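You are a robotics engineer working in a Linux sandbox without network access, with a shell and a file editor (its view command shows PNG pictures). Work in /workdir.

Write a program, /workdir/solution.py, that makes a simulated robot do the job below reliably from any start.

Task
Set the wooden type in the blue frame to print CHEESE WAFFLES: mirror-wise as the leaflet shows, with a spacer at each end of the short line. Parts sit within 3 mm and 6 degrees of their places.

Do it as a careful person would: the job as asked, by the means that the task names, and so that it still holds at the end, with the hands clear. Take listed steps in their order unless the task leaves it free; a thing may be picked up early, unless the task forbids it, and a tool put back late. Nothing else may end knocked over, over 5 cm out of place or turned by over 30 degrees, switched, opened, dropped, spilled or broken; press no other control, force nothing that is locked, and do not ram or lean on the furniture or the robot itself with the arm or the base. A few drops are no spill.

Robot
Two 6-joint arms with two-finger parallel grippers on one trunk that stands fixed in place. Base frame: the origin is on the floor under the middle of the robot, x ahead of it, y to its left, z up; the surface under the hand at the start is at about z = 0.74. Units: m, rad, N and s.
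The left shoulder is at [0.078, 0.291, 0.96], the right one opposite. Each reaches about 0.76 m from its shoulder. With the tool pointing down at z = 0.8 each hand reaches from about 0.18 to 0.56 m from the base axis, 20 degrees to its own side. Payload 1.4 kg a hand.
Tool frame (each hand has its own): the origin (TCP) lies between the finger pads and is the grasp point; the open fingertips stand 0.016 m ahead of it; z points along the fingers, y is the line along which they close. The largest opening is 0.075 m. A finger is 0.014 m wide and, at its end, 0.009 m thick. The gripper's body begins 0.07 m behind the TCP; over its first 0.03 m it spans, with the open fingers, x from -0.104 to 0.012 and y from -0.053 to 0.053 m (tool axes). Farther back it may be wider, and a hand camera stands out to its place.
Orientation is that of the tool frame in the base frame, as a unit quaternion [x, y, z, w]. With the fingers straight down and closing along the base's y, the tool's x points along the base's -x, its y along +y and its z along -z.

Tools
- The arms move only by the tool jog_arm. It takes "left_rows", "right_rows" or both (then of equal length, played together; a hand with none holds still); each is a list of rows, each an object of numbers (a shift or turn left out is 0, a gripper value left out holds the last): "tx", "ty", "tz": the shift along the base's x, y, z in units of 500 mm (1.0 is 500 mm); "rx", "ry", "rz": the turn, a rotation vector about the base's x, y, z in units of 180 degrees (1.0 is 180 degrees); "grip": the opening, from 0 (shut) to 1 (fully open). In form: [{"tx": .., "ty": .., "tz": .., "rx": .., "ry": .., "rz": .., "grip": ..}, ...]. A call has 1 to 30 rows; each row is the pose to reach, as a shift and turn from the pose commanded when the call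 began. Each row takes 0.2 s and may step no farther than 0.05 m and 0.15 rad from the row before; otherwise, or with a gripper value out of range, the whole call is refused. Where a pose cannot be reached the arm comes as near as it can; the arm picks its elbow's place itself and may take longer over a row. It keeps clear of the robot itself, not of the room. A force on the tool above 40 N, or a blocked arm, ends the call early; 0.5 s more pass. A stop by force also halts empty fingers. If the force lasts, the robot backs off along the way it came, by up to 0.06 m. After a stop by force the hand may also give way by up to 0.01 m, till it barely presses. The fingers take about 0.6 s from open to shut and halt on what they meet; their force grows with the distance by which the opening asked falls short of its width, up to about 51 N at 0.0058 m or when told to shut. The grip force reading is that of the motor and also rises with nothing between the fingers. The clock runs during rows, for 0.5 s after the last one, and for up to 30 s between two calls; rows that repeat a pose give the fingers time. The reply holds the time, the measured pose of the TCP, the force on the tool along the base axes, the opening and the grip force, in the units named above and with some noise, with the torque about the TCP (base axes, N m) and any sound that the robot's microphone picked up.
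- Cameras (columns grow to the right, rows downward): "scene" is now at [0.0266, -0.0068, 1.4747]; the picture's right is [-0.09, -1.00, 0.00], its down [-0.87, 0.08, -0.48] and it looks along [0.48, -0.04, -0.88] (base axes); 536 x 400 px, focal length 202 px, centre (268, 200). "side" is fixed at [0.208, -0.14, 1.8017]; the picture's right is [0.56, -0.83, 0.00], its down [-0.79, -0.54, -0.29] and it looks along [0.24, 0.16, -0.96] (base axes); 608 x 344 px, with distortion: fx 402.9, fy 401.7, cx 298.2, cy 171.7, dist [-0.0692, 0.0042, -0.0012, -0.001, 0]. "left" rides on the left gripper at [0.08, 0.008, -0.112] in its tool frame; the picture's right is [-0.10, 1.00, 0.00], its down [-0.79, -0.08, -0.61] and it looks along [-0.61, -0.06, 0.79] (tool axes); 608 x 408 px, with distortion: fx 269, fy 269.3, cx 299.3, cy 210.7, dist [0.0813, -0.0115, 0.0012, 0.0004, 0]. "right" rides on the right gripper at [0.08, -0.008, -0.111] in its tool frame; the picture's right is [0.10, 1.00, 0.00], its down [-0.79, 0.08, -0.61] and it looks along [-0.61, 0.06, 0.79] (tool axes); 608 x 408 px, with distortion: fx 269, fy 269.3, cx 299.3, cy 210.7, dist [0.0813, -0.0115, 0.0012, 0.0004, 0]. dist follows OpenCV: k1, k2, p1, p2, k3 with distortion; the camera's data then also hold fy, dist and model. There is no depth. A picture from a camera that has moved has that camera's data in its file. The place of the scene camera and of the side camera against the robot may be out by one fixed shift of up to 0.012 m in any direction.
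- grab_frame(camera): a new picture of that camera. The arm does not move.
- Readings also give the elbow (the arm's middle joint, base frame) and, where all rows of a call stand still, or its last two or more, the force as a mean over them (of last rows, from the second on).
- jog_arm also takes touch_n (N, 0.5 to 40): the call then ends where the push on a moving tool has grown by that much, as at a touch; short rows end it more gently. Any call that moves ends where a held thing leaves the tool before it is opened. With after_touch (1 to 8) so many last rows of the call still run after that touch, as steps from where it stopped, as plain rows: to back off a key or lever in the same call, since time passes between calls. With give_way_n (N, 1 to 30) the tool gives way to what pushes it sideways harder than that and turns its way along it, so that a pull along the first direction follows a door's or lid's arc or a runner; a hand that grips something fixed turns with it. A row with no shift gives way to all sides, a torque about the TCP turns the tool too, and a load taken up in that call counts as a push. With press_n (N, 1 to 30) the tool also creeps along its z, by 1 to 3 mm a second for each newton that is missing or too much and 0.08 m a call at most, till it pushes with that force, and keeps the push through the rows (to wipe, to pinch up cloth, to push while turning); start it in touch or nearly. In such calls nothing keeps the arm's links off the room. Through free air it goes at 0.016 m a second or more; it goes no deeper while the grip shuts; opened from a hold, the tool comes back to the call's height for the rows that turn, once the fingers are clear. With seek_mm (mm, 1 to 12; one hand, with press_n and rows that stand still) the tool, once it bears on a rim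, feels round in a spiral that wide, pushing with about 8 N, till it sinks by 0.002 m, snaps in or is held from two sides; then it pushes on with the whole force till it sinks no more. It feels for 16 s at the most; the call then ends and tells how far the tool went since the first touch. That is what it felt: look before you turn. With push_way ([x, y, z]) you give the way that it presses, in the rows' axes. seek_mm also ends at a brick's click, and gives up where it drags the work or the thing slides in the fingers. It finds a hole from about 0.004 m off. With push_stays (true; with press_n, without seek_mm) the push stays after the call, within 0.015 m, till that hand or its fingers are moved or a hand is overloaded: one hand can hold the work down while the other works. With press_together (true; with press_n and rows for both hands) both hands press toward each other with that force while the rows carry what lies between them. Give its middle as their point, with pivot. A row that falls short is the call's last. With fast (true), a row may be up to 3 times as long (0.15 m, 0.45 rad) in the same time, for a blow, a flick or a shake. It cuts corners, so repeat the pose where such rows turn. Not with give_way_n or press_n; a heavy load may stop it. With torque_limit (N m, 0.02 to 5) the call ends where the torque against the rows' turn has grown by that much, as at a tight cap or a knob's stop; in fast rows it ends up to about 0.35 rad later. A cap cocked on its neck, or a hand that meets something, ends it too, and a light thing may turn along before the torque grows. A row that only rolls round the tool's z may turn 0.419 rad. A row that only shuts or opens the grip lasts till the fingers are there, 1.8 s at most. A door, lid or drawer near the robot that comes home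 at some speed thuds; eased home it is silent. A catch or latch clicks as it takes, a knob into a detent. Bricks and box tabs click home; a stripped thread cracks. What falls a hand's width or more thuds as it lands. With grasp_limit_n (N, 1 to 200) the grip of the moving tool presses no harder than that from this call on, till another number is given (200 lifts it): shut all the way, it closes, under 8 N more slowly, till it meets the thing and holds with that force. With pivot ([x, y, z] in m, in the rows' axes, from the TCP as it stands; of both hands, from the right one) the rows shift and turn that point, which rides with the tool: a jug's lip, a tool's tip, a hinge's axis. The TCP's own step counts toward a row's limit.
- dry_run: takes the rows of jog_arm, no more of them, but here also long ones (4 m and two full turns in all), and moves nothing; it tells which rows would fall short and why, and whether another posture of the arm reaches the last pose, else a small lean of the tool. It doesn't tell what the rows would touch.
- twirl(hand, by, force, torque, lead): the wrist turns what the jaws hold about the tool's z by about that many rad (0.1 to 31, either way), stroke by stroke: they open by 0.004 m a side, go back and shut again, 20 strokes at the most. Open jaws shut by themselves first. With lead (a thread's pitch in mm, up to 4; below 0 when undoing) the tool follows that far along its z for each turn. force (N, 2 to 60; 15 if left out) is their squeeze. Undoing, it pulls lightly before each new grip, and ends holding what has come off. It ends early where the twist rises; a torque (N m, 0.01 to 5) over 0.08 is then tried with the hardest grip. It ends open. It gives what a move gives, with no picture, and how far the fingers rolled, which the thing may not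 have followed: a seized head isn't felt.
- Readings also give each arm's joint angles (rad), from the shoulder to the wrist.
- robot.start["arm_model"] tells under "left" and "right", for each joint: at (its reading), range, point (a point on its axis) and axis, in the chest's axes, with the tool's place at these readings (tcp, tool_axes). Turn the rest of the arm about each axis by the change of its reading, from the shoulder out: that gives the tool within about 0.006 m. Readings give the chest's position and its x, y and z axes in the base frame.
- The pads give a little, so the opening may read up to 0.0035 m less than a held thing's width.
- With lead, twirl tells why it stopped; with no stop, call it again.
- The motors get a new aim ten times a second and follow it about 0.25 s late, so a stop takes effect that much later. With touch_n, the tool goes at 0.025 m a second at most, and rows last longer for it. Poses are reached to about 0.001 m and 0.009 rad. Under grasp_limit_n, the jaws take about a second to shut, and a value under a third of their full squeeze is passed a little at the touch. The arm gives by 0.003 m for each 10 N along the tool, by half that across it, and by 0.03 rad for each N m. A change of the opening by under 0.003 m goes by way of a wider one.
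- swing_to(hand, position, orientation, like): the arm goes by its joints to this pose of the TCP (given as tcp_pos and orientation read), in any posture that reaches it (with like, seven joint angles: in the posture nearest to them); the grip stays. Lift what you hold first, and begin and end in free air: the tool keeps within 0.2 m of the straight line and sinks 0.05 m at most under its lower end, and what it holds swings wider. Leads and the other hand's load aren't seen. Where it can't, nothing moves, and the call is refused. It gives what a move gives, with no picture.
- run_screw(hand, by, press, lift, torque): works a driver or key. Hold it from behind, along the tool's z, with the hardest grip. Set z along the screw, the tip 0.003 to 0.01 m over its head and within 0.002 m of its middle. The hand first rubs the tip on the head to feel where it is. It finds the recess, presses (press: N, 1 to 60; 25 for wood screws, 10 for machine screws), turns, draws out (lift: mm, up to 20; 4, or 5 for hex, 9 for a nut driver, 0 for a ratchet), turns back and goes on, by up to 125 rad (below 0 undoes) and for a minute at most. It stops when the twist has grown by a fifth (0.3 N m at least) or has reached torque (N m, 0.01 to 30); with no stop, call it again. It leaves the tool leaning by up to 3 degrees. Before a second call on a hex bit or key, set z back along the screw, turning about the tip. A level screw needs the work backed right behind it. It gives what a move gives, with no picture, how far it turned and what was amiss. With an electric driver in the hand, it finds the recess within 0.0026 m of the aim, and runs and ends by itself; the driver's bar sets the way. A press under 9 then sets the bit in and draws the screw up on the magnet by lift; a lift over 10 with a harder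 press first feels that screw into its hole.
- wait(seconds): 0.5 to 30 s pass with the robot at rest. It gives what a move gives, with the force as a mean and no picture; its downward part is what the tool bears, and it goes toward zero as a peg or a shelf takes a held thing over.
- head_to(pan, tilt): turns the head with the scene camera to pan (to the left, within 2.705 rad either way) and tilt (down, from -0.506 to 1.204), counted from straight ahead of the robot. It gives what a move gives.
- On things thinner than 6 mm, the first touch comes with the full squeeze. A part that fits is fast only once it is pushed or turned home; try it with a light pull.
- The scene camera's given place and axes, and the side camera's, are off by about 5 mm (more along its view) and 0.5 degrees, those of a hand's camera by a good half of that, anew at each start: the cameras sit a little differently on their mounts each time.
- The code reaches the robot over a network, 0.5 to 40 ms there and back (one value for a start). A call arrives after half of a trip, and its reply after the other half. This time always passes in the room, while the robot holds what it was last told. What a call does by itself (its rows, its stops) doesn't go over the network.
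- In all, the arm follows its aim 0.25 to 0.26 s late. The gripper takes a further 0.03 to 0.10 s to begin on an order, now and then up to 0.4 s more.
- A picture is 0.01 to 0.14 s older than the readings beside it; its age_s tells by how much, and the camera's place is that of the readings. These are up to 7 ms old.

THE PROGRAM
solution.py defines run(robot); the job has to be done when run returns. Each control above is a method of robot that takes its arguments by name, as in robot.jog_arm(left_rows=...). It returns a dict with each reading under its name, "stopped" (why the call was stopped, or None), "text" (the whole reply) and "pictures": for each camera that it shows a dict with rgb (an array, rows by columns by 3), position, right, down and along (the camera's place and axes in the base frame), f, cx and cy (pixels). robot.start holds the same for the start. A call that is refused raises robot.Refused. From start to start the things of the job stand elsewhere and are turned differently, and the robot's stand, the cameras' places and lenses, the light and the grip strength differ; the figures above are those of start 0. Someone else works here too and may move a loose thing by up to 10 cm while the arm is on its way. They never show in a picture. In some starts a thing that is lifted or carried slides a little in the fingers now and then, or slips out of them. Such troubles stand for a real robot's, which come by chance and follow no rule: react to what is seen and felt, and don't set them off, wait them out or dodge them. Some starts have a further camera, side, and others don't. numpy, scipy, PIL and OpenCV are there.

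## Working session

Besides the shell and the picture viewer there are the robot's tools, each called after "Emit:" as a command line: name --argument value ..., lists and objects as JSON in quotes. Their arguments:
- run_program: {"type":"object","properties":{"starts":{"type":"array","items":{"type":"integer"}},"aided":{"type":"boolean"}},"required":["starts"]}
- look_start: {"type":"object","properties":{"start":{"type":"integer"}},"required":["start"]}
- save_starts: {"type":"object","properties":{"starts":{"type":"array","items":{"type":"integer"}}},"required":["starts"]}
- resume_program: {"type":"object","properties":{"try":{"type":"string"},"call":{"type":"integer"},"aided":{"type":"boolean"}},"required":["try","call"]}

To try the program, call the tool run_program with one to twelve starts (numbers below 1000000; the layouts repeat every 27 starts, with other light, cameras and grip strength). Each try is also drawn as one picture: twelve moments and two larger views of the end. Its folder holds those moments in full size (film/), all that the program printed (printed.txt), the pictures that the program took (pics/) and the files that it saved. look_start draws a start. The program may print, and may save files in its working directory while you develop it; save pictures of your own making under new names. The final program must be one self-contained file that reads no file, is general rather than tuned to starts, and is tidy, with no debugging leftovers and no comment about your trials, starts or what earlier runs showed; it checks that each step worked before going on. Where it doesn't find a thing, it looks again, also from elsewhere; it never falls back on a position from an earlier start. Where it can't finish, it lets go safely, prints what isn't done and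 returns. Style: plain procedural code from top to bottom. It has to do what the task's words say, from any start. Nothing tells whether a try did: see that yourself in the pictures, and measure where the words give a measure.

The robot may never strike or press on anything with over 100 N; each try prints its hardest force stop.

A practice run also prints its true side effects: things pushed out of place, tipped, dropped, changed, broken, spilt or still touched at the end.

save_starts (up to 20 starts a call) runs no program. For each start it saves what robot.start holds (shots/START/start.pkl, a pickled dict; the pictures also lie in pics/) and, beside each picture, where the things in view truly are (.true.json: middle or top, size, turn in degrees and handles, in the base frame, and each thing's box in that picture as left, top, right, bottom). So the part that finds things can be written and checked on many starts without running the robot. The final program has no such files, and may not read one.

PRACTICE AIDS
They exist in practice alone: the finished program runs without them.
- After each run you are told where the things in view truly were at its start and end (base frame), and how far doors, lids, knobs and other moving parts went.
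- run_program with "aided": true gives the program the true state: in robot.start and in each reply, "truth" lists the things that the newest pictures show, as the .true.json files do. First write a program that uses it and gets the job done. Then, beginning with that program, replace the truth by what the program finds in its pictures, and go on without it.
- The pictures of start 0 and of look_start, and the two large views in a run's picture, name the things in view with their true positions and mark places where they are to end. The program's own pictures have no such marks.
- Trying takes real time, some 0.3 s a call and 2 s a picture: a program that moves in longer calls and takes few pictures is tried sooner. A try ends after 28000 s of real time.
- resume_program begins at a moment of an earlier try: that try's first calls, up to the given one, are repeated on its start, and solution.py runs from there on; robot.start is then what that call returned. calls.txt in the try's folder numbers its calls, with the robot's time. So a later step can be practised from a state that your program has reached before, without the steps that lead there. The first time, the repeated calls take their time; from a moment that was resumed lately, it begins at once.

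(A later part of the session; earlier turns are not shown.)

```bash
cd /workdir; cat src/70_survey.py src/75_plan.py src/40_pic.py
```

```text
# ---------------------------------------------------------------- finding the parts

def on_table(job, points):
    """Whether points lie where loose parts can be: on the table, outside the leaflet."""
    behind, along, _ = np.moveaxis(apply(inv(job["leaflet"]), points), -1, 0)
    x, y = points[..., 0] - job["frame"][0, 3], points[..., 1]
    return (((behind < -0.008) | (np.abs(along) > LEAFLET_HALF + 0.3 * behind))
            & (x > -0.19) & (x < 0.36) & (y > job["wall"] + 0.02) & (y < job["left"] + 0.02))


def covering_views(robot, job, arm, cells, times):
    """A few tool poses from which the camera sees each of the cells so many times, nearly from above."""
    aims = job["dice"].permutation(cells)[:30]
    poses, seen = vantages(robot, job, arm, aims, cells, 0.025)
    eyes = (poses @ arm["mount"])[:, :3, 3]
    need, chosen = np.full(len(cells), float(times)), []
    while len(poses) and len(chosen) < 10:
        gains = seen @ need**2
        best = gains.argmax()
        if gains[best] <= 0.015 * len(cells) * times:
            break
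        chosen.append(poses[best])
        need = np.maximum(need - seen[best], 0)
        seen[np.linalg.norm(eyes - eyes[best], axis=1) < 0.05] = False
    return sorted(chosen, key=lambda pose: inverse(arm["side"], pose)[5])


def merge(parts, new):
    """Enters a sighting in a list of parts, in place of a poorer sighting of the same thing."""
    same = [part for part in parts
            if apart(part["pose"], new["pose"]) < (0.032 if part["kind"] == new["kind"] else 0.019)]
    if all(part["score"] + (part["kind"] != "_") < new["score"] + (new["kind"] != "_") for part in same):
        parts[:] = [part for part in parts if not any(part is other for other in same)] + [new]


def search(robot, job, centre, half, times):
    """Maps the parts within a rectangle anew, with the cameras of both hands."""
    def inside(points):
        return (np.abs(points[..., :2] - centre) < half).all(-1)

    cells = plane(job["frame"][0, 3] + np.arange(-0.16, 0.36, 0.02), np.arange(-0.8, 0.7, 0.02), RIM).reshape(-1, 3)
    cells, found = cells[on_table(job, cells) & inside(cells)], []
    for arm in sorted(job["arms"], key=lambda arm: arm["parked"]):
        own = cells[cells[:, 1] * arm["side"] >= 0]
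        for pose in covering_views(robot, job, arm, own, times) if len(own) else ():
            if go(robot, job, arm, pose, FULL_GAP):
                for part in read_parts(job, look(robot, job, arm), centre, np.add(half, 0.04)):
                    merge(found, part)
    for part in job["parts"]:
        if not inside(part["pose"][:3, 3]):
            merge(found, dict(part, score=0.5))
    job["parts"] = found
    note("map", " ".join(f"{p['kind']}{p['score']:.2f}" for p in found if p["score"] != 0.5))
    keep("map", job=job)


def survey(robot, job, beyond=0.0):
    search(robot, job, job["frame"][:2, 3] + (0.07, 0), np.add((0.22, 0.48), beyond), 2)


def notice(job, pic, centre):
    """Brings the map up to date around a place, and returns the parts that were seen there."""
    seen = read_parts(job, pic, centre, (0.1, 0.1))
    for part in seen:
        merge(job["parts"], dict(part, score=part["score"] + 0.3))
    return seen


# ---------------------------------------------------------------- planning

GRIP_HEIGHT, CARRY, SPARE_GAP, SQUEEZE = 0.013, RIM + 0.035, 0.013, 40
LEAN, ASIDE = 0.28, 0.012
# Points (x, z in the tool frame) along a finger's lower outline, which widens in steps toward its root.
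UNDERSIDE = ((0.007, TIP), (0, TIP), (-0.007, TIP), (-0.02, 0.004), (-0.033, 0.004), (-0.05, -0.014))
PAD = np.concatenate([np.linspace(FINGER[i], FINGER[j], 40) * (1, 0, 1) for i, j in ((2, 1), (3, 5))])


def make_places():
    """Each part's place in the frame, in the order of setting, packed against the right end of its slot."""
    places = []
    for text, y in LINES:
        edge = SLOT_HALF[0]
        for index, kind in enumerate(text):
            width = SHAPES[kind]["size"][0]
            places.append(dict(kind=kind, pose=shift(edge - width / 2, y, -SLOT_DEPTH), line=text, index=index,
                               last=index == len(text) - 1, filled=False,
                               name=f"{'spacer' if kind == '_' else kind} (place {index + 1} of {text.strip('_')})"))
            edge -= width
    return places


def make_grip(kind, quarter, pitch, yaw=0.0, roll=0.0, short=0.0, beside=False):
    """A way to hold a part: the tool's pose in the part's axes, the width held, and how awkward it is.
    With a neighbour beside its place, the fingers are drawn away from the part's right face; at the
    end of the arm's reach they stop short of its middle."""
    size, axis, flat = SHAPES[kind]["size"], 1 - quarter % 2, pitch < -0.6
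    facing = turn(2, quarter * np.pi / 2 + yaw)
    tool = facing @ pointing_down(0, pitch, roll)
    closing = np.abs(tool[:3, 1])
    skew, opening = np.arctan2(closing[1 - axis], closing[axis]), closing @ (*size[:2], 0.012) + SPARE_GAP
    lowest, highest = 0.005 + closing[2] * (opening / 2 + 0.003), size[2] - 0.007 - closing[2] * size[axis] / 2
    height = np.median([lowest, highest, GRIP_HEIGHT - max(0.004 * flat, 0.003 * (kind == "_"))])
    pad = apply(tool, PAD)
    lift = height - pad[:, 2].min()
    pad = pad[pad[:, 2] + lift < BLOCK[2] + 0.001]
    middle = (pad.min(0) + pad.max(0)) / 2 + short * facing[:3, 0]
    shy = max(pad[:, 0].max() - middle[0] + 0.0018 - size[0] / 2, 0) * beside
    tool = shift(-middle[0] - shy, -middle[1], lift) @ tool
    hover = shift(0, 0, 0.05 if flat else 0.055 + 0.03 * max(-pitch - 0.3, 0)) @ tool @ shift(0, 0, -0.015 * flat)
    narrow_face = size[1 - axis] < 0.015
    cost = (abs(pitch) * (0.7 if pitch < 0 else 1) + 2 * skew + 4 * skew**2 + (3.5 + 4 * narrow_face) * abs(roll)
            + 60 * shy + 300 * max(lowest - highest, 0) + short * (100 + 600 * skew) + 0.1 * (quarter % 2))
    return dict(tool=tool, hover=hover, width=size[axis], axis=axis, flat=flat, opening=opening, cost=cost)


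@functools.lru_cache(None)
def fetching_grips(kind):
    """The grips with which a part can be taken from an awkward place to a better one."""
    yaws = np.arange(-4, 5) * 0.175
    stances = list(itertools.product(range(4), (0.3, 0, -0.2, -0.4, -0.55, -0.68, -0.78, -0.86, -0.93), yaws,
                                     (0, -0.16, 0.16, -0.32, 0.32)))
    stances += itertools.product(range(4), (-0.86, -0.93), yaws, (0,), (0.005, 0.01, 0.015))
    return [make_grip(kind, *stance) for stance in stances]


def squared(held, axis):
    """A part's pose in the tool's axes once the pads have turned it square to them and centred it."""
    across = held[:3, axis] * np.sign(held[1, axis])
    spin = np.cross(across, (0, 1, 0)) / np.sinc(np.arccos(min(across[1], 1)) / np.pi)
    centre = apply(held, (0, 0, GRIP_HEIGHT + 0.004))
    return shift(*centre * (1, 0, 1)) @ twist(np.r_[0, 0, 0, spin]) @ shift(*-centre) @ held


def strain(job, arm, poses):
    """What it costs to bring the tool to poses: infinite out of reach, and rising near the joints' limits,
    with a stretched elbow, near obstacles, and where an attempt has failed."""
    q, cost = inverse(arm["side"], poses), np.full(poses.shape[:-2], np.inf)
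    room = joint_room(arm, q)
    reached = room > 0.03
    if reached.any():
        gap = clearance(job, arm, poses[reached])
        cost[reached] = (3 * np.maximum(0.25 - room[reached], 0)
                         + np.interp(q[reached][:, 2], (0.5, 0.75, 1), (3, 0.5, 0))
                         + np.interp(gap, (-0.012, 0, 0.012), (4, 0.7, 0), left=np.inf))
    for side, pose in job["failed"]:
        near = np.linalg.norm(poses[..., :3, 3] - pose[:3, 3], axis=-1) < 0.025
        alike = (poses[..., :3, :3] * pose[:3, :3]).sum((-1, -2)) > 1 + 2 * np.cos(0.25)
        cost += near * (0.15 + (0.2 + 0.5 * alike) * (side == arm["side"]))
    return cost


def crowding(job, poses, opening, own):
    """What it costs to lower the open fingers near other parts, the frame, the leaflet or a tray's wall."""
    outline = [(x, side * (opening / 2 + y), z) for side in (-1, 1) for y in (0, 0.009) for x, z in UNDERSIDE]
    points = np.array(outline) @ np.swapaxes(poses[..., :3, :3], -1, -2) + poses[..., None, :3, 3]
    boxes = [(job["frame"], FRAME_HALF, RIM), (job["leaflet"] @ shift(0.08, 0, 0), (0.07, LEAFLET_HALF), RIM + 0.2)]
    boxes += [(part["pose"], np.array(SHAPES[part["kind"]]["size"][:2]) / 2, part["pose"][2, 3] + BLOCK[2])
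              for part in job["parts"] if part is not own]
    gaps = [np.maximum(outside(pose, half, points), points[..., 2] - top) for pose, half, top in boxes]
    gaps += [np.maximum(np.abs(outside(*tray, points) + 0.002) - 0.007, points[..., 2] - TRAY_WALL)
             for tray in job["trays"]]
    return 250 * np.maximum(0.004 - np.min(gaps, (0, -1)), 0)


def grip_cost(job, arm, grip, poses, own):
    """What it costs to pick up or put down a part that stands at these poses."""
    tools = poses @ grip["tool"]
    cost = np.maximum(strain(job, arm, tools), strain(job, arm, held_off(poses @ grip["hover"])))
    if np.isfinite(cost).any():
        cost[np.isfinite(cost)] += crowding(job, tools[np.isfinite(cost)], grip["opening"], own)
    return cost


def leaning(frame, place, wall, x, y, z, lean):
    """A part's pose over its place, leaning toward one wall of the slot. Its lowest edge lies x from
    its place along the slot, y beyond that wall and z above the rim."""
    return (frame @ place["pose"] @ shift(x, wall * (SLOT_HALF[1] + y), SLOT_DEPTH + z)
            @ turn(0, -wall * lean) @ shift(0, -wall * BLOCK[1] / 2, 0))


def entry_cost(job, arm, place, tool):
    """What it costs to set a part that is held in this way, and the wall toward which it had better lean."""
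    costs = [(strain(job, arm, np.array([leaning(job["frame"], place, wall, 0, 0, z, lean) @ tool for z, lean in
                                         ((0.035, LEAN), (-0.004, LEAN), (-0.007, 0), (0.01, 0))])).max(), wall)
             for wall in (1, -1)]
    return min(costs)


def setting_grips(job, place):
    """The arms and grips with which a part can be set in a place, each with its cost. Fingers whose wide
    side dips over the neighbour may graze it."""
    ways = []
    for arm, quarter, pitch in itertools.product(job["arms"], (0, 2), (-0.42, -0.28, -0.14, 0, 0.15, 0.3)):
        grip = make_grip(place["kind"], quarter, pitch, beside=place["index"] > 0)
        x, _, z = apply(grip["tool"], np.insert(UNDERSIDE[4], 1, 0))
        grazing = place["index"] > 0 and x > 0 and z < BLOCK[2] + 0.002
        ways.append((grip["cost"] + 1.5 * (entry_cost(job, arm, place, grip["tool"])[0] + grazing), arm, grip))
    return [way for way in ways if np.isfinite(way[0])]


def ways_round(kind):
    return (0, np.pi) if kind in EITHER_WAY else (0,)


def free_spots(job, own):
    """Level places on the table or in a tray, well away from rims and from everything that stands there."""
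    spots = job["frame"][:3, 3] + plane(np.arange(-0.07, 0.15, 0.015), np.arange(-0.36, 0.36, 0.015), 0).reshape(-1, 3)
    margins = [outside(job["frame"], FRAME_HALF, spots) - 0.005, -apply(inv(job["leaflet"]), spots)[:, 0] - 0.02]
    margins += [np.abs(outside(*tray, spots)) - 0.008 for tray in job["trays"]]
    margins += [np.linalg.norm(spots[:, :2] - part["pose"][:2, 3], axis=1) - 0.024
                for part in job["parts"] if part is not own]
    margin = np.min(margins, 0)
    spots = [(*spot[:2], floor_under(job, spot)) for spot in spots[margin > 0.022]]
    return spots, 40 * np.maximum(0.036 - margin[margin > 0.022], 0)


def stopovers(job, place, own):
    """Poses on free spots, each with the cost of taking a part from there to its place."""
    spots, tightness = free_spots(job, own)
    yaws = np.radians(np.arange(0, 360, 15))
    poses = np.array([level(*spot, yaw) for spot in spots for yaw in yaws]).reshape(-1, 4, 4)
    onward = np.full(len(poses), np.inf)
    for (cost, arm, grip), yaw in itertools.product(sorted(setting_grips(job, place), key=lambda way: way[0])[:5],
                                                    ways_round(place["kind"])):
        onward = np.minimum(onward, cost + grip_cost(job, arm, grip, poses @ turn(2, yaw), own))
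    return poses, onward + np.repeat(tightness, len(yaws))


def carrying(held, gap):
    """The grip in which a part is being held."""
    return dict(tool=inv(held), hover=shift(0, 0, 0.05) @ inv(held), opening=gap + SPARE_GAP)


def best_stopover(job, arm, grip, own, origin, poses, onward):
    """The best pose in which to put down a part that is held in this way, and its cost. Where none can be
    reached, it is the pose from which the part came."""
    poses, onward = np.r_[[origin], poses], np.r_[30, np.minimum(onward, 20)]
    cost = grip_cost(job, arm, grip, poses, own) + onward + np.linalg.norm((poses - origin)[:, :3, 3], axis=1)
    return cost.min(), poses[cost.argmin()]


def fetching_plans(job, place, part):
    """Ways to take a part to a stopover, from which a new grip gets it to its place."""
    grips, plans = fetching_grips(place["kind"]), []
    poses, onward = stopovers(job, place, part)
    tools = part["pose"] @ np.array([grip["tool"] for grip in grips])
    for arm in job["arms"]:
        least = strain(job, arm, tools) + [grip["cost"] for grip in grips]
        costs = {i: grips[i]["cost"] + grip_cost(job, arm, grips[i], part["pose"][None], part)[0]
                 for i in np.argsort(least)[:60] if np.isfinite(least[i])}
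        for i in sorted(costs, key=costs.get)[:4]:
            carried = carrying(squared(inv(grips[i]["tool"]), grips[i]["axis"]), grips[i]["width"])
            rest = best_stopover(job, arm, carried, part, part["pose"], poses, onward)[0]
            plans.append(dict(cost=0.8 + costs[i] + rest,
                              arm=arm, grip=grips[i], part=part, pose=part["pose"], direct=False))
    return plans


def choose(job, place):
    """The cheapest way to get a fitting part to a place: at once, or by a stopover and a new grip."""
    def total(plan):
        return plan["cost"] + plan["part"]["doubt"]

    parts, plans = [part for part in job["parts"] if part["kind"] == place["kind"]], []
    for (cost, arm, grip), part, yaw in itertools.product(setting_grips(job, place), parts, ways_round(place["kind"])):
        pose = part["pose"] @ turn(2, yaw)
        plans.append(dict(cost=cost + grip_cost(job, arm, grip, pose[None], part)[0],
                          arm=arm, grip=grip, part=part, pose=pose, direct=True))
    for part in sorted(parts, key=lambda part: part["doubt"]):
        if min(map(total, plans), default=np.inf) > 1 + part["doubt"]:
            plans += fetching_plans(job, place, part)
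    return min([plan for plan in plans if np.isfinite(plan["cost"])], key=total, default=None)

# ---------------------------------------------------------------- pictures

# A finger's outline in the tool frame (mm), with y counted from its pad.
FINGER = np.array([(-70, 0, -70), (-29.3, 0, -15), (-6.5, 0, 16.2), (5.4, 0, 16.2), (5.4, 2.7, 16.2),
                   (7, 6.5, -12.9), (8, 12.5, -30), (10, 24, -56), (10, 24, -78), (10, 0, -78)]) * 1e-3


def blur(image, sigma):
    return cv2.GaussianBlur(image, (0, 0), sigma)


def sample(image, where, border=cv2.BORDER_CONSTANT):
    where = where.astype(np.float32)
    return cv2.remap(image, where[..., 0], where[..., 1], cv2.INTER_LINEAR, borderMode=border)


def pixels(pic, points):
    """Where points, given in the camera's axes, show in its picture."""
    depth = np.maximum(points[..., 2], 1e-3)
    x, y = np.clip(points[..., 0] / depth, -1.7, 1.7), np.clip(points[..., 1] / depth, -1.7, 1.7)
    k1, k2, p1, p2, k3 = pic["dist"]
    r = x * x + y * y
    bend = 1 + r * (k1 + r * (k2 + r * k3))
    flat = np.stack([x * bend + 2 * p1 * x * y + p2 * (r + 2 * x * x),
                     y * bend + p1 * (r + 2 * y * y) + 2 * p2 * x * y], -1)
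    return flat * pic["focal"] + pic["centre"]


def project(pic, points):
    return pixels(pic, apply(inv(pic["pose"]), points))


def plane(xs, ys, z):
    """A grid of points on a level plane: x grows with the columns, y with the rows."""
    x, y = np.meshgrid(xs, ys)
    return np.stack([x, y, np.full_like(x, z)], -1)


def make_picture(raw, pose):
    pic = dict(pose=pose, focal=(raw["f"], raw.get("fy", raw["f"])), centre=(raw["cx"], raw["cy"]),
               dist=raw.get("dist", (0, 0, 0, 0, 0)), rgb=np.asarray(raw["rgb"])[..., :3].astype(np.float32))
    pic["free"] = np.ones(pic["rgb"].shape[:2], np.float32)
    return pic


def balance(pic, xs, ys):
    """Scales the colours so that the table, seen at these places, is a middle grey."""
    where = project(pic, plane(xs, ys, TABLE))
    colours = sample(pic["rgb"], where)[sample(pic["free"], where) > 0.99]
    colours = colours[(colours.min(1) > 40) & (colours.max(1) < 245)]
    tint, grey, brightness = np.log(colours / colours[:, 1:2]), np.zeros(3), 128
    for spread in (0.25, 0.12, 0.06):
        near = np.abs(tint - grey).max(1, initial=0) < spread
        if near.sum() > 20:
            grey, brightness = np.median(tint[near], 0), np.median(colours[near, 1])
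    pic["rgb"] = (pic["rgb"] / np.exp(grey) * 128 / brightness).astype(np.float32)


def warmth(rgb):
    """Above zero for wood, near zero for grey, below zero for blue."""
    return (rgb[..., 0] - rgb[..., 2]) / (rgb[..., 0] + rgb[..., 2] + 20)


def hand_picture(arm, raw, gap):
    """A picture from a hand's camera, with the gripper masked out."""
    pic = make_picture(raw, tool_pose(arm) @ arm["mount"])
    for side in (-1, 1):
        finger = (FINGER + (0, gap / 2, 0)) * (1, side, 1)
        cv2.fillPoly(pic["free"], [pixels(pic, apply(inv(arm["mount"]), finger)).astype(np.int32)], 0)
    cv2.rectangle(pic["free"], (85, 296), (525, pic["free"].shape[0]), 0, -1)
    pic["free"] = cv2.erode(pic["free"], np.ones((7, 7), np.uint8))
    return pic


def look(robot, job, arm):
    pic = hand_picture(arm, robot.grab_frame(camera=arm["name"])["pictures"][arm["name"]], arm["gap"])
    x, y = job["frame"][:2, 3]
    balance(pic, x + np.arange(-0.12, 0.24, 0.005), y + np.arange(-0.48, 0.48, 0.005))
    keep("look", arm=arm, job=job, pic=pic)
    return pic


def edge_points(corners, spacing, trim):
    """Rows of (point, direction) along a chain of corners."""
    rows = []
    for a, b in zip(corners, corners[1:]):
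        length = np.linalg.norm(b - a)
        count = int(np.clip(length / spacing, 3, 50))
        for s in np.linspace(min(trim, length / 4), length - min(trim, length / 4), count):
            rows.append(np.r_[a + (b - a) * s / length, (b - a) / length])
    return np.array(rows)


def fit_edges(pic, field, pose, edges, spread, reaches):
    """Moves a body, posed in the camera's axes, till its edges lie where the field falls steeply."""
    x, spread = np.zeros(6), np.array(spread)
    for reach in reaches:
        points = apply(pose @ twist(x), edges[:, :3])
        at = pixels(pic, points)
        along = pixels(pic, apply(pose @ twist(x), edges[:, :3] + 1e-3 * edges[:, 3:])) - at
        along /= np.linalg.norm(along, axis=1, keepdims=True) + 1e-9
        out = along[:, ::-1] * (1, -1)
        span = np.arange(-reach - 2, reach + 2.01, 0.5)
        lines = at[:, None] + span[:, None] * out[:, None]
        profile = sum(sample(field, lines + k * along[:, None], cv2.BORDER_REPLICATE) for k in (-1, 0, 1)) / 3
        fall, span = profile[:, :-4] - profile[:, 4:], span[2:-2]
        peak = np.clip((fall * np.exp(-0.5 * (span / reach)**2)).argmax(1), 2, len(span) - 3)
        a, b, c = (fall[np.arange(len(peak)), peak + k] for k in (-2, 0, 2))
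        offset = span[peak] + np.clip(0.5 * (a - c) / np.minimum(a - 2 * b + c, -1e-6), -1, 1)
        found = at + offset[:, None] * out
        free = sample(pic["free"], np.stack([at + 3 * out, at - 3 * out, found], 1)).min(1)
        in_view = (points[:, 2] > 0.03) & (free > 0.99)
        use = in_view & (b > 6) & (b >= a) & (b >= c)
        if use.sum() < 30:
            return None
        for _ in range(4):
            misses = [((pixels(pic, apply(pose @ twist(x + nudge), edges[use, :3])) - found[use]) * out[use]).sum(1)
                      for nudge in np.eye(7, 6, -1) * 1e-5]
            miss, slopes = misses[0], (np.array(misses[1:]) - misses[0]) / 1e-5
            weighted = slopes / (1 + (6 * miss / reach)**2) / (reach / 3)**2
            information = weighted @ slopes.T + np.diag(spread**-2.0)
            x = x - np.linalg.solve(information, weighted @ miss + x / spread**2)
    return dict(pose=pose @ twist(x), share=(np.abs(miss) < 1).sum() / in_view.sum(), count=use.sum())
```

```bash
cd /workdir; cat exp/dv.py; cat exp/devtail.py; cat exp/z39.py; ls runs | tail -80 | tr '\n' ' '
```

```text
import pickle,glob,sys,os,json,time
import numpy as np
np.set_printoptions(precision=2,suppress=True,linewidth=220,legacy='1.25')
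def note(*a): pass
def keep(*a,**k): pass
exec(''.join(open(f).read() for f in sorted(glob.glob('/workdir/src/[0-9]*.py'))))
TRUTH=pickle.load(open('/workdir/exp/truth.pkl','rb'))
def load(run):
    D=pickle.load(open(f'/workdir/runs/{run}/log.pkl','rb')); D['run']=run; D['start_no']=int(run.split('start')[1])
    D['files']=sorted((f for f in glob.glob(f'/workdir/runs/{run}/pics/*.png') if not os.path.basename(f).startswith('000')),key=lambda f:int(os.path.basename(f).split('_')[0]))
    calls=[i+1 for i,e in enumerate(D['log']) if e[0]=='grab_frame']; D['file']=dict(zip(calls,D['files']))
    D['looks']=[k for k in D['kept'] if k['tag']=='look']; return D
def rawpic(D,call):
    p=list(D['log'][call-1][2]['pictures'].values())[0]; return dict(p,rgb=cv2.imread(D['file'][call])[...,::-1].copy())
def getpic(D,k):
    arm=k['arm']; pic=hand_picture(arm,rawpic(D,k['call']),arm['gap']); x,y=k['job']['frame'][:2,3]
    balance(pic, x + np.arange(-0.12, 0.24, 0.005), y + np.arange(-0.48, 0.48, 0.005)); return pic
def truth(D):
    return [('_' if 'spacer' in t['name'] else t['name'][7].upper(),level(*t['centre'][:2],.745 if t['centre'][2]>.7535 else .74,np.radians(t['yaw']))) for t in TRUTH[D['start_no']%27] if 'frame' not in t['name']]
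def u8(a): return np.clip(a,0,255).astype(np.uint8)
def sheet(tiles,n,name='a',scale=1):
    tiles=[u8(t) for t in tiles]; tiles+=[0*tiles[0]]*(-len(tiles)%n)
    im=np.vstack([np.hstack(tiles[i:i+n]) for i in range(0,len(tiles),n)])
    cv2.imwrite(f'/workdir/view/{name}.png',cv2.resize(im,None,fx=scale,fy=scale,interpolation=cv2.INTER_AREA if scale<1 else cv2.INTER_CUBIC)[...,::-1])
def outline(im,pic,kind,pose,col,z=1,org=(0,0)):
    c=(project(pic,apply(pose,SHAPES[kind]['corners']))-org+.5)*z-.5
    for f in FACES: cv2.polylines(im,[np.round(c[list(f)]*16).astype(np.int32)],True,col,1,cv2.LINE_AA,4)
def fit_tile(D,k,half=70,z=3,draw=True):
    pic=getpic(D,k); P=k['fit']['pose'] if k['fit'] else k['guess']; u=project(pic,apply(P,[0,0,.01])); org=np.round(u).astype(int)-half
    im=cv2.resize(u8(cv2.getRectSubPix(pic['rgb'],(2*half,2*half),tuple(org+half-.5))),None,fx=z,fy=z,interpolation=cv2.INTER_CUBIC)
    if draw: outline(im,pic,k['kind'],P,(0,255,0),z,org)
    cv2.putText(im,str(k['call']),(4,14),0,.5,(255,255,0)); return im
def fits(D): return [k for k in D['kept'] if k['tag']=='fit']
def moves(D):
    """per jog: side, commanded joint rows, motors before/after, call number"""
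    cmd={}; mot={n:motor_angles(D['start'],n,s) for n,s in (('left',1),('right',-1))}; out=[]
    for i,(name,k,r) in enumerate(D['log']):
        if isinstance(r,str) or name=='grab_frame': continue
        if name=='swing_to':
            P=shift(*k['position']); P[:3,:3]=Rotation.from_quat(k['orientation']).as_matrix(); cmd[k['hand']]=P
        if name=='jog_arm':
            n='left' if 'left_rows' in k else 'right'; s=1 if n=='left' else -1
            if cmd.get(n) is not None:
                Ps=[cmd[n]]
                for row in k[n+'_rows']:
                    P=twist([0,0,0]+[row[a]*np.pi for a in ('rx','ry','rz')])@cmd[n]; P[:3,3]=cmd[n][:3,3]+[row[a]*.5 for a in ('tx','ty','tz')]; Ps.append(P)
                cmd[n]=None if r['stopped'] else Ps[-1]
                if not r['stopped']: out.append(dict(call=i+1,side=s,cmd=inverse(s,np.array(Ps)),q0=mot[n],q1=motor_angles(r,n,s),force=np.array(r[n+'_force']),gap=r[n+'_finger_gap']))
        for n,s in (('left',1),('right',-1)):
            if n+'_joint angles' in r: mot[n]=motor_angles(r,n,s)
    return out
I=lambda a,s=1e3:' '.join(f'{x*s:4.1f}' for x in a)
def true_frame(D,like):
    f=[t for t in TRUTH[D['start_no']%27] if 'frame' in t['name']][0]; F=level(*f['centre'][:2],RIM,np.radians(f['yaw']))
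    return F if F[:3,0]@like[:3,0]>0 else F@turn(2,np.pi)
def true_rel(D,k):
    """true offset of the part (nearest to the estimate) from its place, and tilt"""
    T=[t for t in D['log'][k['call']-1][2].get('truth',[]) if 'frame' not in t['name']]
    if not T: return np.zeros(3)*np.nan,0
    F=true_frame(D,k['frame']); h=np.array((0,0,.0117 if k['kind']!='_' else .01))
    e=apply(inv(k['frame'])@k['guess'],h); T=[t for t in T if ('spacer' in t['name'])==(k['kind']=='_')] or T
    t=min(T,key=lambda t:np.linalg.norm(apply(inv(F),t['centre'])-e))
    return apply(inv(F@k['place']['pose']),t['centre'])-h,t['tilt']


# ---- development harness
import copy as _copy, pickle as _pickle, time as _time, os as _os, traceback as _tb
np.set_printoptions(precision=4, suppress=True, linewidth=220, legacy='1.25')
_LOG, _KEPT, _CLOCK = [], [], [0, 0.0]
_NOTES = open('notes.txt', 'w')
def note(*a):
    print(f"[{_CLOCK[0]} {_CLOCK[1]:.0f}s]", *[round(float(x), 4) if isinstance(x, (float, np.floating)) else x for x in a], flush=True, file=_NOTES)
def keep(tag, **k):
    if 'pic' in k: k['pic'] = {a: b for a, b in k['pic'].items() if a not in ('rgb', 'free')}
    if 'job' in k: k['job'] = {a: b for a, b in k['job'].items() if a not in ('ground', 'off_trays', 'arms', 'dice')}
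    _KEPT.append(dict(_copy.deepcopy(k), tag=tag, call=_CLOCK[0]))
class _Rec:
    def __init__(s, r): s.r = r; s.start = r.start; s.Refused = r.Refused
    def __getattr__(s, n):
        def f(**k):
            _CLOCK[0] += 1
            try: out = getattr(s.r, n)(**k)
            except s.Refused as e:
                _LOG.append((n, k, str(e))); note('REFUSED', n, e); raise
            _CLOCK[1] = out.get('time_s', _CLOCK[1])
            _LOG.append((n, k, dict({a: b for a, b in out.items() if a != 'text'}, pictures={c: {a: b for a, b in p.items() if a != 'rgb'} for c, p in out.get('pictures', {}).items()})))
            if out.get('stopped'): note('STOPPED', n, out['stopped'])
            return out
        return f
_run = run
def run(robot):
    t = _time.process_time()
    try: _run(_Rec(robot))
    finally:
        note('cpu', _time.process_time() - t)
        if not _os.environ.get('REPLAY'): _pickle.dump(dict(start=robot.start, log=_LOG, kept=_KEPT), open('log.pkl', 'wb'))
import sys; sys.argv=['',*sys.argv[1:]]
from z30 import *
P=(0,1,5,25,50,75,95,99,100)
for nm,S in (('spacer',[r for r in R if r['kind']=='_']),('block',[r for r in R if r['kind']!='_'])):
    H=[r for r in S if 'held' in r]
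    d=np.array([r['held'][2]+r['after'][2] for r in H])
    print(nm,len(H),'deeper than planned',np.percentile(d,P), 'held',np.percentile([r['held'][2] for r in H],P))
    for p in (-24,-16,-8,0,9,17):
        e=[r['held'][2]+r['after'][2] for r in H if abs(r['pitch']-p)<3]
        if e: print('   ',p,len(e),np.percentile(e,(0,10,50,90,100)))
018_start33 018_start34 018_start38 018_start40 018_start41 018_start46 018_start47 018_start48 018_start50 018_start69 018_start70 019_start216 019_start218 019_start220 019_start222 019_start224 019_start226 019_start228 019_start232 019_start235 019_start238 019_start240 019_start242 020_start244 020_start245 020_start246 020_start248 020_start250 020_start252 020_start254 020_start256 020_start257 020_start258 020_start259 020_start260 021_start14 021_start41 022_start16 022_start43 023_start261 023_start263 023_start264 023_start266 023_start268 023_start272 023_start282 023_start285 023_start286 023_start287 023_start313 023_start340 024_start264 024_start285 025_start18 025_start45 026_start353 026_start356 026_start363 026_start366 026_start367 026_start369 026_start372 026_start376 026_start394 026_start396 026_start399 026_start423 027_start359 027_start380 027_start383 027_start403 027_start407 027_start410 027_start421 027_start448 027_start450 027_start477 027_start504 027_start531 028_start421 
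```

```bash
cd /workdir; cat src/50_frame.py; sed -n 1,60p runs/027_start421/notes.txt
```

```text
# ---------------------------------------------------------------- the frame, the room and the calibration

def rectangle(half, y, way):
    corners = [(-1, -1), (1, -1), (1, 1), (-1, 1), (-1, -1)][::way]
    return np.array([(sx * half[0], y + sy * half[1], 0) for sx, sy in corners])


OUTER_EDGES = edge_points(rectangle(FRAME_HALF, 0, -1), 0.002, 0.006)
SLOT_EDGES = np.vstack([edge_points(rectangle(SLOT_HALF, y, 1), 0.002, 0.003) for _, y in LINES])


def match_frame(pic, guess, reach, spread):
    """The level pose near a guess at which the frame's shape covers the most blue."""
    cell, half = 0.003, 0.12
    blue = (np.clip((-warmth(pic["rgb"]) - 0.05) / 0.1, 0, 1) * pic["free"]).astype(np.float32)
    span, own = np.arange(-reach - half, reach + half, cell), np.arange(-half, half + 1e-6, cell)
    view = sample(blue, project(pic, plane(guess[0, 3] + span, guess[1, 3] + span, RIM)))
    best = (-np.inf, guess)
    for yaw in heading(guess) + np.arange(-spread, spread + 1e-6, 0.04):
        x, y, _ = np.moveaxis(np.abs(apply(turn(2, -yaw), plane(own, own, 0))), -1, 0)
        slots = (x < SLOT_HALF[0]) & (np.abs(y - LINES[0][1]) < SLOT_HALF[1])
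        top = (x < FRAME_HALF[0]) & (y < FRAME_HALF[1]) & ~slots
        template = 2.0 * top - ((x < FRAME_HALF[0] + 0.012) & (y < FRAME_HALF[1] + 0.012))
        scores = cv2.matchTemplate(view, template.astype(np.float32), cv2.TM_CCORR) / top.sum()
        row, column = np.unravel_index(scores.argmax(), scores.shape)
        if scores.max() > best[0]:
            best = scores.max(), level(guess[0, 3] + span[column] + half, guess[1, 3] + span[row] + half, RIM, yaw)
    return best


def fit_frame(pic, guess, spread, reaches, least=100):
    """Fits the edges of the frame's top, but for those beyond which its equally blue sides show."""
    eye = (inv(guess) @ pic["pose"])[:3, 3]
    sharp = np.cross(OUTER_EDGES[:, 3:], eye - OUTER_EDGES[:, :3])[:, 2] < 0.005
    blue = np.maximum(pic["rgb"][..., 2] - pic["rgb"][..., 0], -10)
    fit = fit_edges(pic, blue, inv(pic["pose"]) @ guess, np.r_[OUTER_EDGES[sharp], SLOT_EDGES], spread, reaches)
    return fit if fit and fit["share"] > 0.65 and fit["count"] > least else None


def match_leaflet(pic, frame):
    """The line along which bare table gives way to white paper: the foot of the leaflet."""
    xs, ys, best = np.arange(0.05, 0.42, 0.003), np.arange(-0.5, 0.5, 0.005), (-np.inf, None)
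    for yaw in np.arange(-0.35, 0.351, 0.015):
        axes = level(frame[0, 3], frame[1, 3], TABLE, yaw)
        view = sample(pic["rgb"], project(pic, apply(axes, plane(xs, ys, 0))))
        bright = view.mean(2) + 1
        bare = cv2.erode(np.float32((np.abs(bright - 112) < 45) & (np.abs(warmth(view)) < 0.12)), np.ones((1, 5)))
        onset = np.clip((bright[:, 6:] / bright[:, 2:-4] - 1.03) / 0.15, 0, 1) * bare[:, :-6]
        scores = cv2.blur(onset, (1, int(2 * LEAFLET_HALF / 0.005)), borderType=cv2.BORDER_CONSTANT)
        scores = blur(scores, 1)
        row, column = np.unravel_index(scores.argmax(), scores.shape)
        if scores.max() > best[0]:
            best = scores.max(), axes @ shift(xs[column + 4], ys[row], 0)
    return best


def see_room(robot, job, pan):
    """Finds the frame, the leaflet, the trays and the table's end with the head's camera."""
    robot.head_to(pan=pan, tilt=0.95)
    raw = robot.grab_frame(camera="scene")["pictures"]["scene"]
    pose = shift(*raw["position"])
    pose[:3, :3] = Rotation.from_matrix(np.array([raw["right"], raw["down"], raw["along"]]).T).as_matrix()
    pic = make_picture(raw, pose)
    balance(pic, np.arange(0.35, 0.7, 0.005), np.arange(-0.45, 0.45, 0.005))
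    score, frame = match_frame(pic, level(0.42, 0, RIM, -np.pi / 2), 0.3, np.pi / 2)
    if score < 0.35:
        return False
    fit = fit_frame(pic, frame, (0.004, 0.004, 1e-4, 1e-4, 1e-4, 0.03), (2, 2, 2), 45)
    frame = levelled(pose @ fit["pose"], RIM) if fit else frame
    xs, ys = frame[0, 3] + np.arange(-0.2, 0.5, 0.005), frame[1, 3] + np.arange(-0.75, 0.68, 0.005)
    view = sample(pic["rgb"], project(pic, plane(xs, ys, TABLE)))

    score, job["leaflet"] = match_leaflet(pic, frame)
    note("leaflet", score)
    if score < 0.25:
        return False
    logs = np.log(blur(view, 1) + 10)
    steps = np.linalg.norm(np.median(logs[2:, 50:] - logs[:-2, 50:], axis=1), axis=1)
    job["wall"] = ys[1:-1][steps[ys[1:-1] < frame[1, 3] - 0.44].argmax()]
    smooth = cv2.medianBlur(np.clip(view, 0, 255).astype(np.uint8), 13).astype(np.float32)
    brown = np.uint8(warmth(smooth) > 0.08)
    broad = cv2.morphologyEx(brown, cv2.MORPH_OPEN, np.ones((19, 19)), borderValue=0)
    boxes = cv2.connectedComponentsWithStats(broad)[2]
    job["trays"] = [(shift(xs[x:x + wide].mean(), ys[y:y + tall].mean(), TRAY), 0.0025 * np.array((wide, tall)) - 0.003)
                    for x, y, wide, tall, _ in boxes[1:] if abs(ys[y:y + tall].mean() - frame[1, 3]) < 0.36 and x < 45]
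    beyond = ys[(ys > frame[1, 3] + 0.46) & brown[:, 20:70].any(1)]
    job["frame"], job["left"] = frame, beyond.min(initial=frame[1, 3] + 0.58) - 0.04
    note("left", job["left"] - frame[1, 3])
    return True


def viewpoint(arm, point, height, yaw, pitch, roll=0.0):
    """The tool pose whose camera, at this height over a point, sees it clear of the fingers."""
    camera = pointing_down(yaw, pitch, roll) @ arm["mount"]
    ray = camera[:3, :3] @ (0, -0.36, 1)
    camera[:3, 3] = point + ray * height / ray[2]
    return camera @ inv(arm["mount"])


def bearing(arm, point):
    return np.arctan2(point[1] - 0.3 * arm["side"], point[0] - 0.06)


def vantages(robot, job, arm, aims, points, margin):
    """Free tool poses over the aims, and for each of them which of the points its camera sees well."""
    yaws = (-1.75, -1.3, -0.6, 0, 0.6, 1.3, 1.75)
    stances = list(itertools.product((0.3, 0.24), yaws, (0.3, 0.05, -0.2), (-0.35, 0, 0.35)))
    poses = np.array([viewpoint(arm, aim, height, bearing(arm, aim) + yaw, pitch, roll)
                      for aim in aims for height, yaw, pitch, roll in stances])
    poses = poses[allowed(job, arm, poses, margin, 0.08) & (poses[:, 2, 3] > RIM + 0.04 + margin)]
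    if not len(poses):
        return poses, np.zeros((0, len(points)), bool)
    pic = hand_picture(arm, robot.start["pictures"][arm["name"]], FULL_GAP)
    free = cv2.erode(pic["free"], np.ones((25, 25), np.uint8), borderValue=0)
    cameras = poses @ arm["mount"]
    rays = points - cameras[:, None, :3, 3]
    length = np.linalg.norm(rays, axis=-1)
    in_view = sample(free, pixels(pic, rays @ cameras[:, :3, :3])) > 0.99
    return poses, in_view & (length < 0.4) & (-rays[..., 2] > 0.68 * length)


def frame_views(robot, job, arm):
    """Pictures of the frame from postures that differ from one another in every joint."""
    aims = job["frame"][:3, 3] + plane((-0.12, -0.06, 0), arm["side"] * np.array((0, 0.06, 0.12)), 0).reshape(-1, 3)
    poses, seen = vantages(robot, job, arm, aims, apply(job["frame"], SLOT_EDGES[::8, :3]), 0.035)
    share = seen.mean(1)
    postures = inverse(arm["side"], poses[share >= min(0.9, share.max(initial=0) - 0.15)])
    chosen, views, pics = list(postures[:1]), [], []
    while len(chosen) < min(8, len(postures)):
        unlike = np.linalg.norm((postures[:, None] - chosen) * (2, 2, 1.5, 1.5, 1.5, 0.7), axis=2).min(1)
        chosen.append(postures[unlike.argmax()])
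    for posture in sorted(chosen, key=lambda q: q[5]):
        if go(robot, job, arm, forward(arm["side"], posture), FULL_GAP):
            pics.append(look(robot, job, arm))
            guess = match_frame(pics[-1], job["frame"], 0.12, 0.3)[1]
            fit = fit_frame(pics[-1], guess, [0.03] * 3 + [0.1] * 3, (14, 9, 6, 4, 3, 3))
            if fit:
                views.append(dict(arm=arm, motors=arm["motors"], play=arm["play"], frame=fit["pose"]))
    return views, pics


def fit_fingers(arm, pics):
    """Corrects the camera's place on the hand from where the open fingers show."""
    finger = edge_points(FINGER[1:7], 0.0025, 0.002) + (0, FULL_GAP / 2, 0, 0, 0, 0)
    edges = np.r_[finger, finger * (1, -1, 1, -1, 1, -1)]
    dark = -np.mean([np.minimum(pic["rgb"].mean(2), 110) for pic in pics], 0)
    whole = dict(pics[0], free=np.ones_like(dark))
    fit = fit_edges(whole, dark, inv(arm["mount"]), edges, [0.004] * 3 + [0.001] * 3, (12, 12, 8, 5, 3, 3))
    if fit and fit["share"] > 0.6:
        arm["mount"] = inv(fit["pose"])


def fit_arms(job, views):
    """Finds each arm's joint offsets and sag, and the frame's pose, from the views of the frame."""
    def corrected(arm, x):
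        x = x[:15] if arm["side"] > 0 else x[15:30]
        tips = shift(0, 0, TIP)
        return dict(arm, offset=x[:6], sag=SAG + x[6:12],
                    mount=tips @ twist(np.r_[0, 0, 0, x[12:]]) @ inv(tips) @ arm["mount"])

    def misses(x):
        frame = job["frame"] @ twist(np.r_[x[30:33], 0, 0, x[33]])
        rows = []
        for view in views:
            arm = dict(corrected(view["arm"], x), motors=view["motors"], play=view["play"])
            rows.append(untwist(inv(frame) @ tool_pose(arm) @ arm["mount"] @ view["frame"]))
        return np.array(rows) / (0.001, 0.001, 0.001, 0.004, 0.004, 0.003)

    spread = np.r_[np.tile([0.04] * 6 + [0.008] * 6 + [0.005] * 3, 2), 0.008, 0.007, 0.001, 0.007]
    x = least_squares(lambda x: np.r_[misses(x).ravel(), x / spread], np.zeros(34), x_scale=spread,
                      loss="soft_l1", f_scale=2).x
    note("worst", np.abs(misses(x)).max(1).round(1))
    job["frame"] = job["frame"] @ twist(np.r_[x[30:32], 0, 0, 0, x[33]])
    for arm in job["arms"]:
        arm.update(corrected(arm, x))


def calibrate(robot, job):
    """Measures both arms against the frame, and moves the map of the room to agree with them."""
    views = []
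    for arm in job["arms"]:
        own, pics = frame_views(robot, job, arm)
        if len(own) < 4:
            return False
        fit_fingers(arm, pics)
        views += own
    first = job["frame"]
    fit_arms(job, views)
    if apart(job["frame"], first) < 0.045:
        error, sideways = job["frame"] @ inv(first), job["frame"][1, 3] - first[1, 3]
        job.update(leaflet=error @ job["leaflet"], wall=job["wall"] + sideways, left=job["left"] + sideways,
                   trays=[(error @ pose, half) for pose, half in job["trays"]])
    note("calibrated", len(views), job["frame"][:3, 3], [(a["offset"] * 1e3).round(1) for a in job["arms"]])
    return True

[4 4s] leaflet 0.9439
[4 4s] left 0.475
[37 53s] worst [2.  1.3 3.8 2.1 1.8 2.1 2.  0.8 1.4 0.6 1.1 1.3 1.8 0.9 1.8 1.8]
[37 53s] calibrated 16 [ 0.3236 -0.0888  0.762 ] [array([33.9, 24.1, -8.1, 31.9, 53.7, 17. ]), array([  4.6,  -9.5,  16.5, -16. ,   0. , -44.1])]
[70 122s] map F0.94 E0.94 A0.96 S0.95 H0.93 P0.92 U0.92 C0.91 _0.97 L0.96 S0.95 E0.96 O0.95 F0.92 E0.93 _0.88 W0.93 E0.94
[70 122s] PLAN _ left False 1.6608 [-11.   0.] 0.14 [0.502  0.1453]
[72 133s]   pinpoint 0.74 [  3.  -3.  -2. -40.]
[74 136s]   pinpoint 0.81 [-1.  1. -2. 40.]
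[75 139s]    settle [-1.1 -0.1 -2.  -2.2 -1.3 -3.8]
[76 140s]    settle [ 1.4  0.2  1.7  4.  -5.1  3.8]
[79 144s]   gripped 26.9 [ 1.4  0.2  1.7  4.  -5.2  3.8]
[83 152s]   put [  4.1  -3.4  -1.3 -16.8 -14.8   2.9] [0.2836 0.0012 0.74  ]
[86 157s] PLAN _ right True 0.9112 [17.  0.] 0.3 [0.2791 0.005 ]
[89 164s]   pinpoint 0.97 [ 1.  2. -2. -0.]
[91 166s]   pinpoint 0.93 [ 0. -0. -2. -0.]
[92 169s]    settle [ 0.4 -0.2 -0.8 -4.  -2.7  4.8]
[93 171s]    settle [ 1.1  1.6  1.8  9.9 -7.5  0.6]
[96 174s]   gripped 27.1 [ 0.9  1.4  1.8  8.9 -6.9  0.6]
[100 178s]   held 0.89 [-1.3  0.  -1.7 -2.4 -0.6 14.1]
[100 178s]   frame [-0.4 -0.4 -0.3 -0.4  0.4  2.9]
[101 182s]    edge -6.7 -2.9 4.7
[102 184s]    edge -5.2 -3.1 -5.6
[103 185s]    edge -5.8 -0.7 -5.4
[104 190s]    edge -4.4 0.8 -7.7
[105 191s]    edge -5.5 -0.1 -8.2
[106 194s]    edge 1.3 -1.0 -6.9
[107 196s]    edge -1.1 -0.2 -7.3
[111 201s]   in place _ 0.65 -0.5 -0.8
[111 201s] TROUBLE
[113 204s]   in place _ 0.9 -1.8 -0.3
[113 204s] PROOF [-0.3]
[113 204s] PLAN C right True 1.413 [0. 0.] 0.0315 [ 0.2916 -0.2246]
[115 210s]   pinpoint 0.94 [ -1.  -3.  -5. -43.]
[116 212s]    settle [ 0.5 -1.   0.3 -3.5 -6.8  1.3]
[117 214s]    settle [ 0.3 -0.1 -0.2  1.2 -2.5 -1.1]
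[120 218s]   gripped 27.0 [ 0.3 -0.1 -0.2  1.3 -2.5 -1.1]
[124 225s]   held 0.9 [-0.7 -0.1 -0.1 -6.2 24.4 15.9]
[124 225s]   frame [-1.3 -1.5 -0.8 -0.2 -2.1 -3.2]
[125 228s]    edge -6.5 -3.1 4.2
[126 230s]    edge -5.6 -3.2 -2.2
[127 232s]    edge -5.3 8.6 -2.7
[128 237s]    edge -6.5 2.0 19.9
[128 237s]   NOT IN
[131 240s]   held 0.9 [-0.6  0.1  0.1  5.3 23.8  3.3]
[131 240s]   frame [ 0.1  0.4 -0.8 -1.4 -3.2 -0.3]
[132 243s]    edge -6.4 -4.2 4.8
[133 245s]    edge -5.2 -3.9 -2.0
[134 247s]    edge -6.5 10.5 -2.2
[135 252s]    edge -8.5 2.2 19.3
[135 252s]   NOT IN
[138 254s]   held 0.86 [-0.3  0.2 -0.   7.2 10.  -6.7]
[138 254s]   frame [-0.5 -0.1 -0.7 -0.7 -1.   0.8]
[139 257s]    edge -6.3 -1.6 4.9
[140 260s]    edge -4.2 -2.4 -2.6
[141 261s]    edge -4.7 7.9 -2.7
[142 266s]    edge -5.9 1.3 20.5
[142 266s]   NOT IN
[145 273s]   put [-1.3 -1.3 -0.9 -4.7  5.2 -2. ] [0.3443 0.0919 0.745 ]
[148 277s] TROUBLE
[150 282s]   in place _ 0.9 -1.8 -0.3
```

```bash
cd /workdir/exp; cat z30.py; ls ../runs/027_start421 ../runs/026_start366 | head -30; ls ../runs/027_start421/pics | wc -l; for r in ../runs/02[0367]_start*; do echo -n "$(basename $r):$(ls $r/pics 2>/dev/null| wc -l) "; done; df -h /workdir | tail -1
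```

```text
import re,glob,sys,numpy as np
np.set_printoptions(precision=1,suppress=True,linewidth=200)
R=[]
for d in sorted(sum([glob.glob(f'../runs/{r}_*') for r in sys.argv[1:]],[])):
    cur=None
    for l in open(d+'/notes.txt'):
        m=re.match(r'\[(\d+) (\d+)s\] +(.*)',l)
        if not m: continue
        c,t=int(m[1]),m[3]; v=lambda s:np.array(re.findall(r'\[([^\]]*)\]',s)[0].split(),float)
        if t.startswith('PLAN'): w=t.split(); cur=dict(run=d[8:],kind=w[1],arm=w[2],direct=w[3]=='True',pitch=v(t)[0],ev=[])
        elif cur is None: continue
        elif t.startswith('settle') and 'after' not in cur: cur['before']=v(t)
        elif t.startswith('gripped'): cur.update(after=v(t),gap=float(t.split()[1]),call=c); R.append(cur)
        elif t.startswith('held') and '[' in t and 'held' not in cur: cur['held']=v(t)
        elif re.match('BADGRIP|NOT IN|DROPPED',t): cur['ev'].append(t.strip())
R=[r for r in R if 'before' in r]
if __name__=='__main__':
  for nm,S in (('spacer',[r for r in R if r['kind']=='_']),('block',[r for r in R if r['kind']!='_'])):
    b=np.array([r['before'][2] for r in S]); a=np.array([r['after'][2] for r in S])
    P=(0,1,5,25,50,75,95,99,100)
    print(nm,len(S),'before',np.percentile(b,P),'after',np.percentile(a,P),'drift',np.percentile(a-b,P))
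    H=[r for r in S if 'held' in r]; h=np.array([r['held'][2] for r in H]); dz=np.array([r['after'][2]-r['before'][2] for r in H])
    print('  held z',np.percentile(h,P),'slope vs drift',np.polyfit(dz,h,1).round(2))
    for r in sorted(S,key=lambda r:r['after'][2])[:14]: print('  ',r['run'],r['call'],r['kind'],r['arm'],r['direct'],r['pitch'],r['before'][:3],r['after'][:3],r.get('held',np.zeros(0))[:3],r['ev'])
../runs/026_start366:
calls.txt
film
film.png
log.pkl
notes.txt
pics
printed.txt
solution.py

../runs/027_start421:
calls.txt
film
film.png
log.pkl
notes.txt
pics
printed.txt
solution.py
306
020_start244:0 020_start245:0 020_start246:0 020_start248:0 020_start250:0 020_start252:0 020_start254:0 020_start256:0 020_start257:0 020_start258:0 020_start259:0 020_start260:0 023_start261:204 023_start263:184 023_start264:1028 023_start266:200 023_start268:224 023_start272:218 023_start282:214 023_start285:214 023_start286:194 023_start287:190 023_start313:196 023_start340:194 026_start353:244 026_start356:190 026_start363:212 026_start366:234 026_start367:230 026_start369:208 026_start372:186 026_start376:228 026_start394:194 026_start396:270 026_start399:188 026_start423:250 027_start359:188 027_start380:202 027_start383:212 027_start403:226 027_start407:210 027_start410:202 027_start421:306 027_start448:212 027_start450:214 027_start477:210 027_start504:194 027_start531:198 /dev/vda        252G  3.9G   78G   5% /
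```

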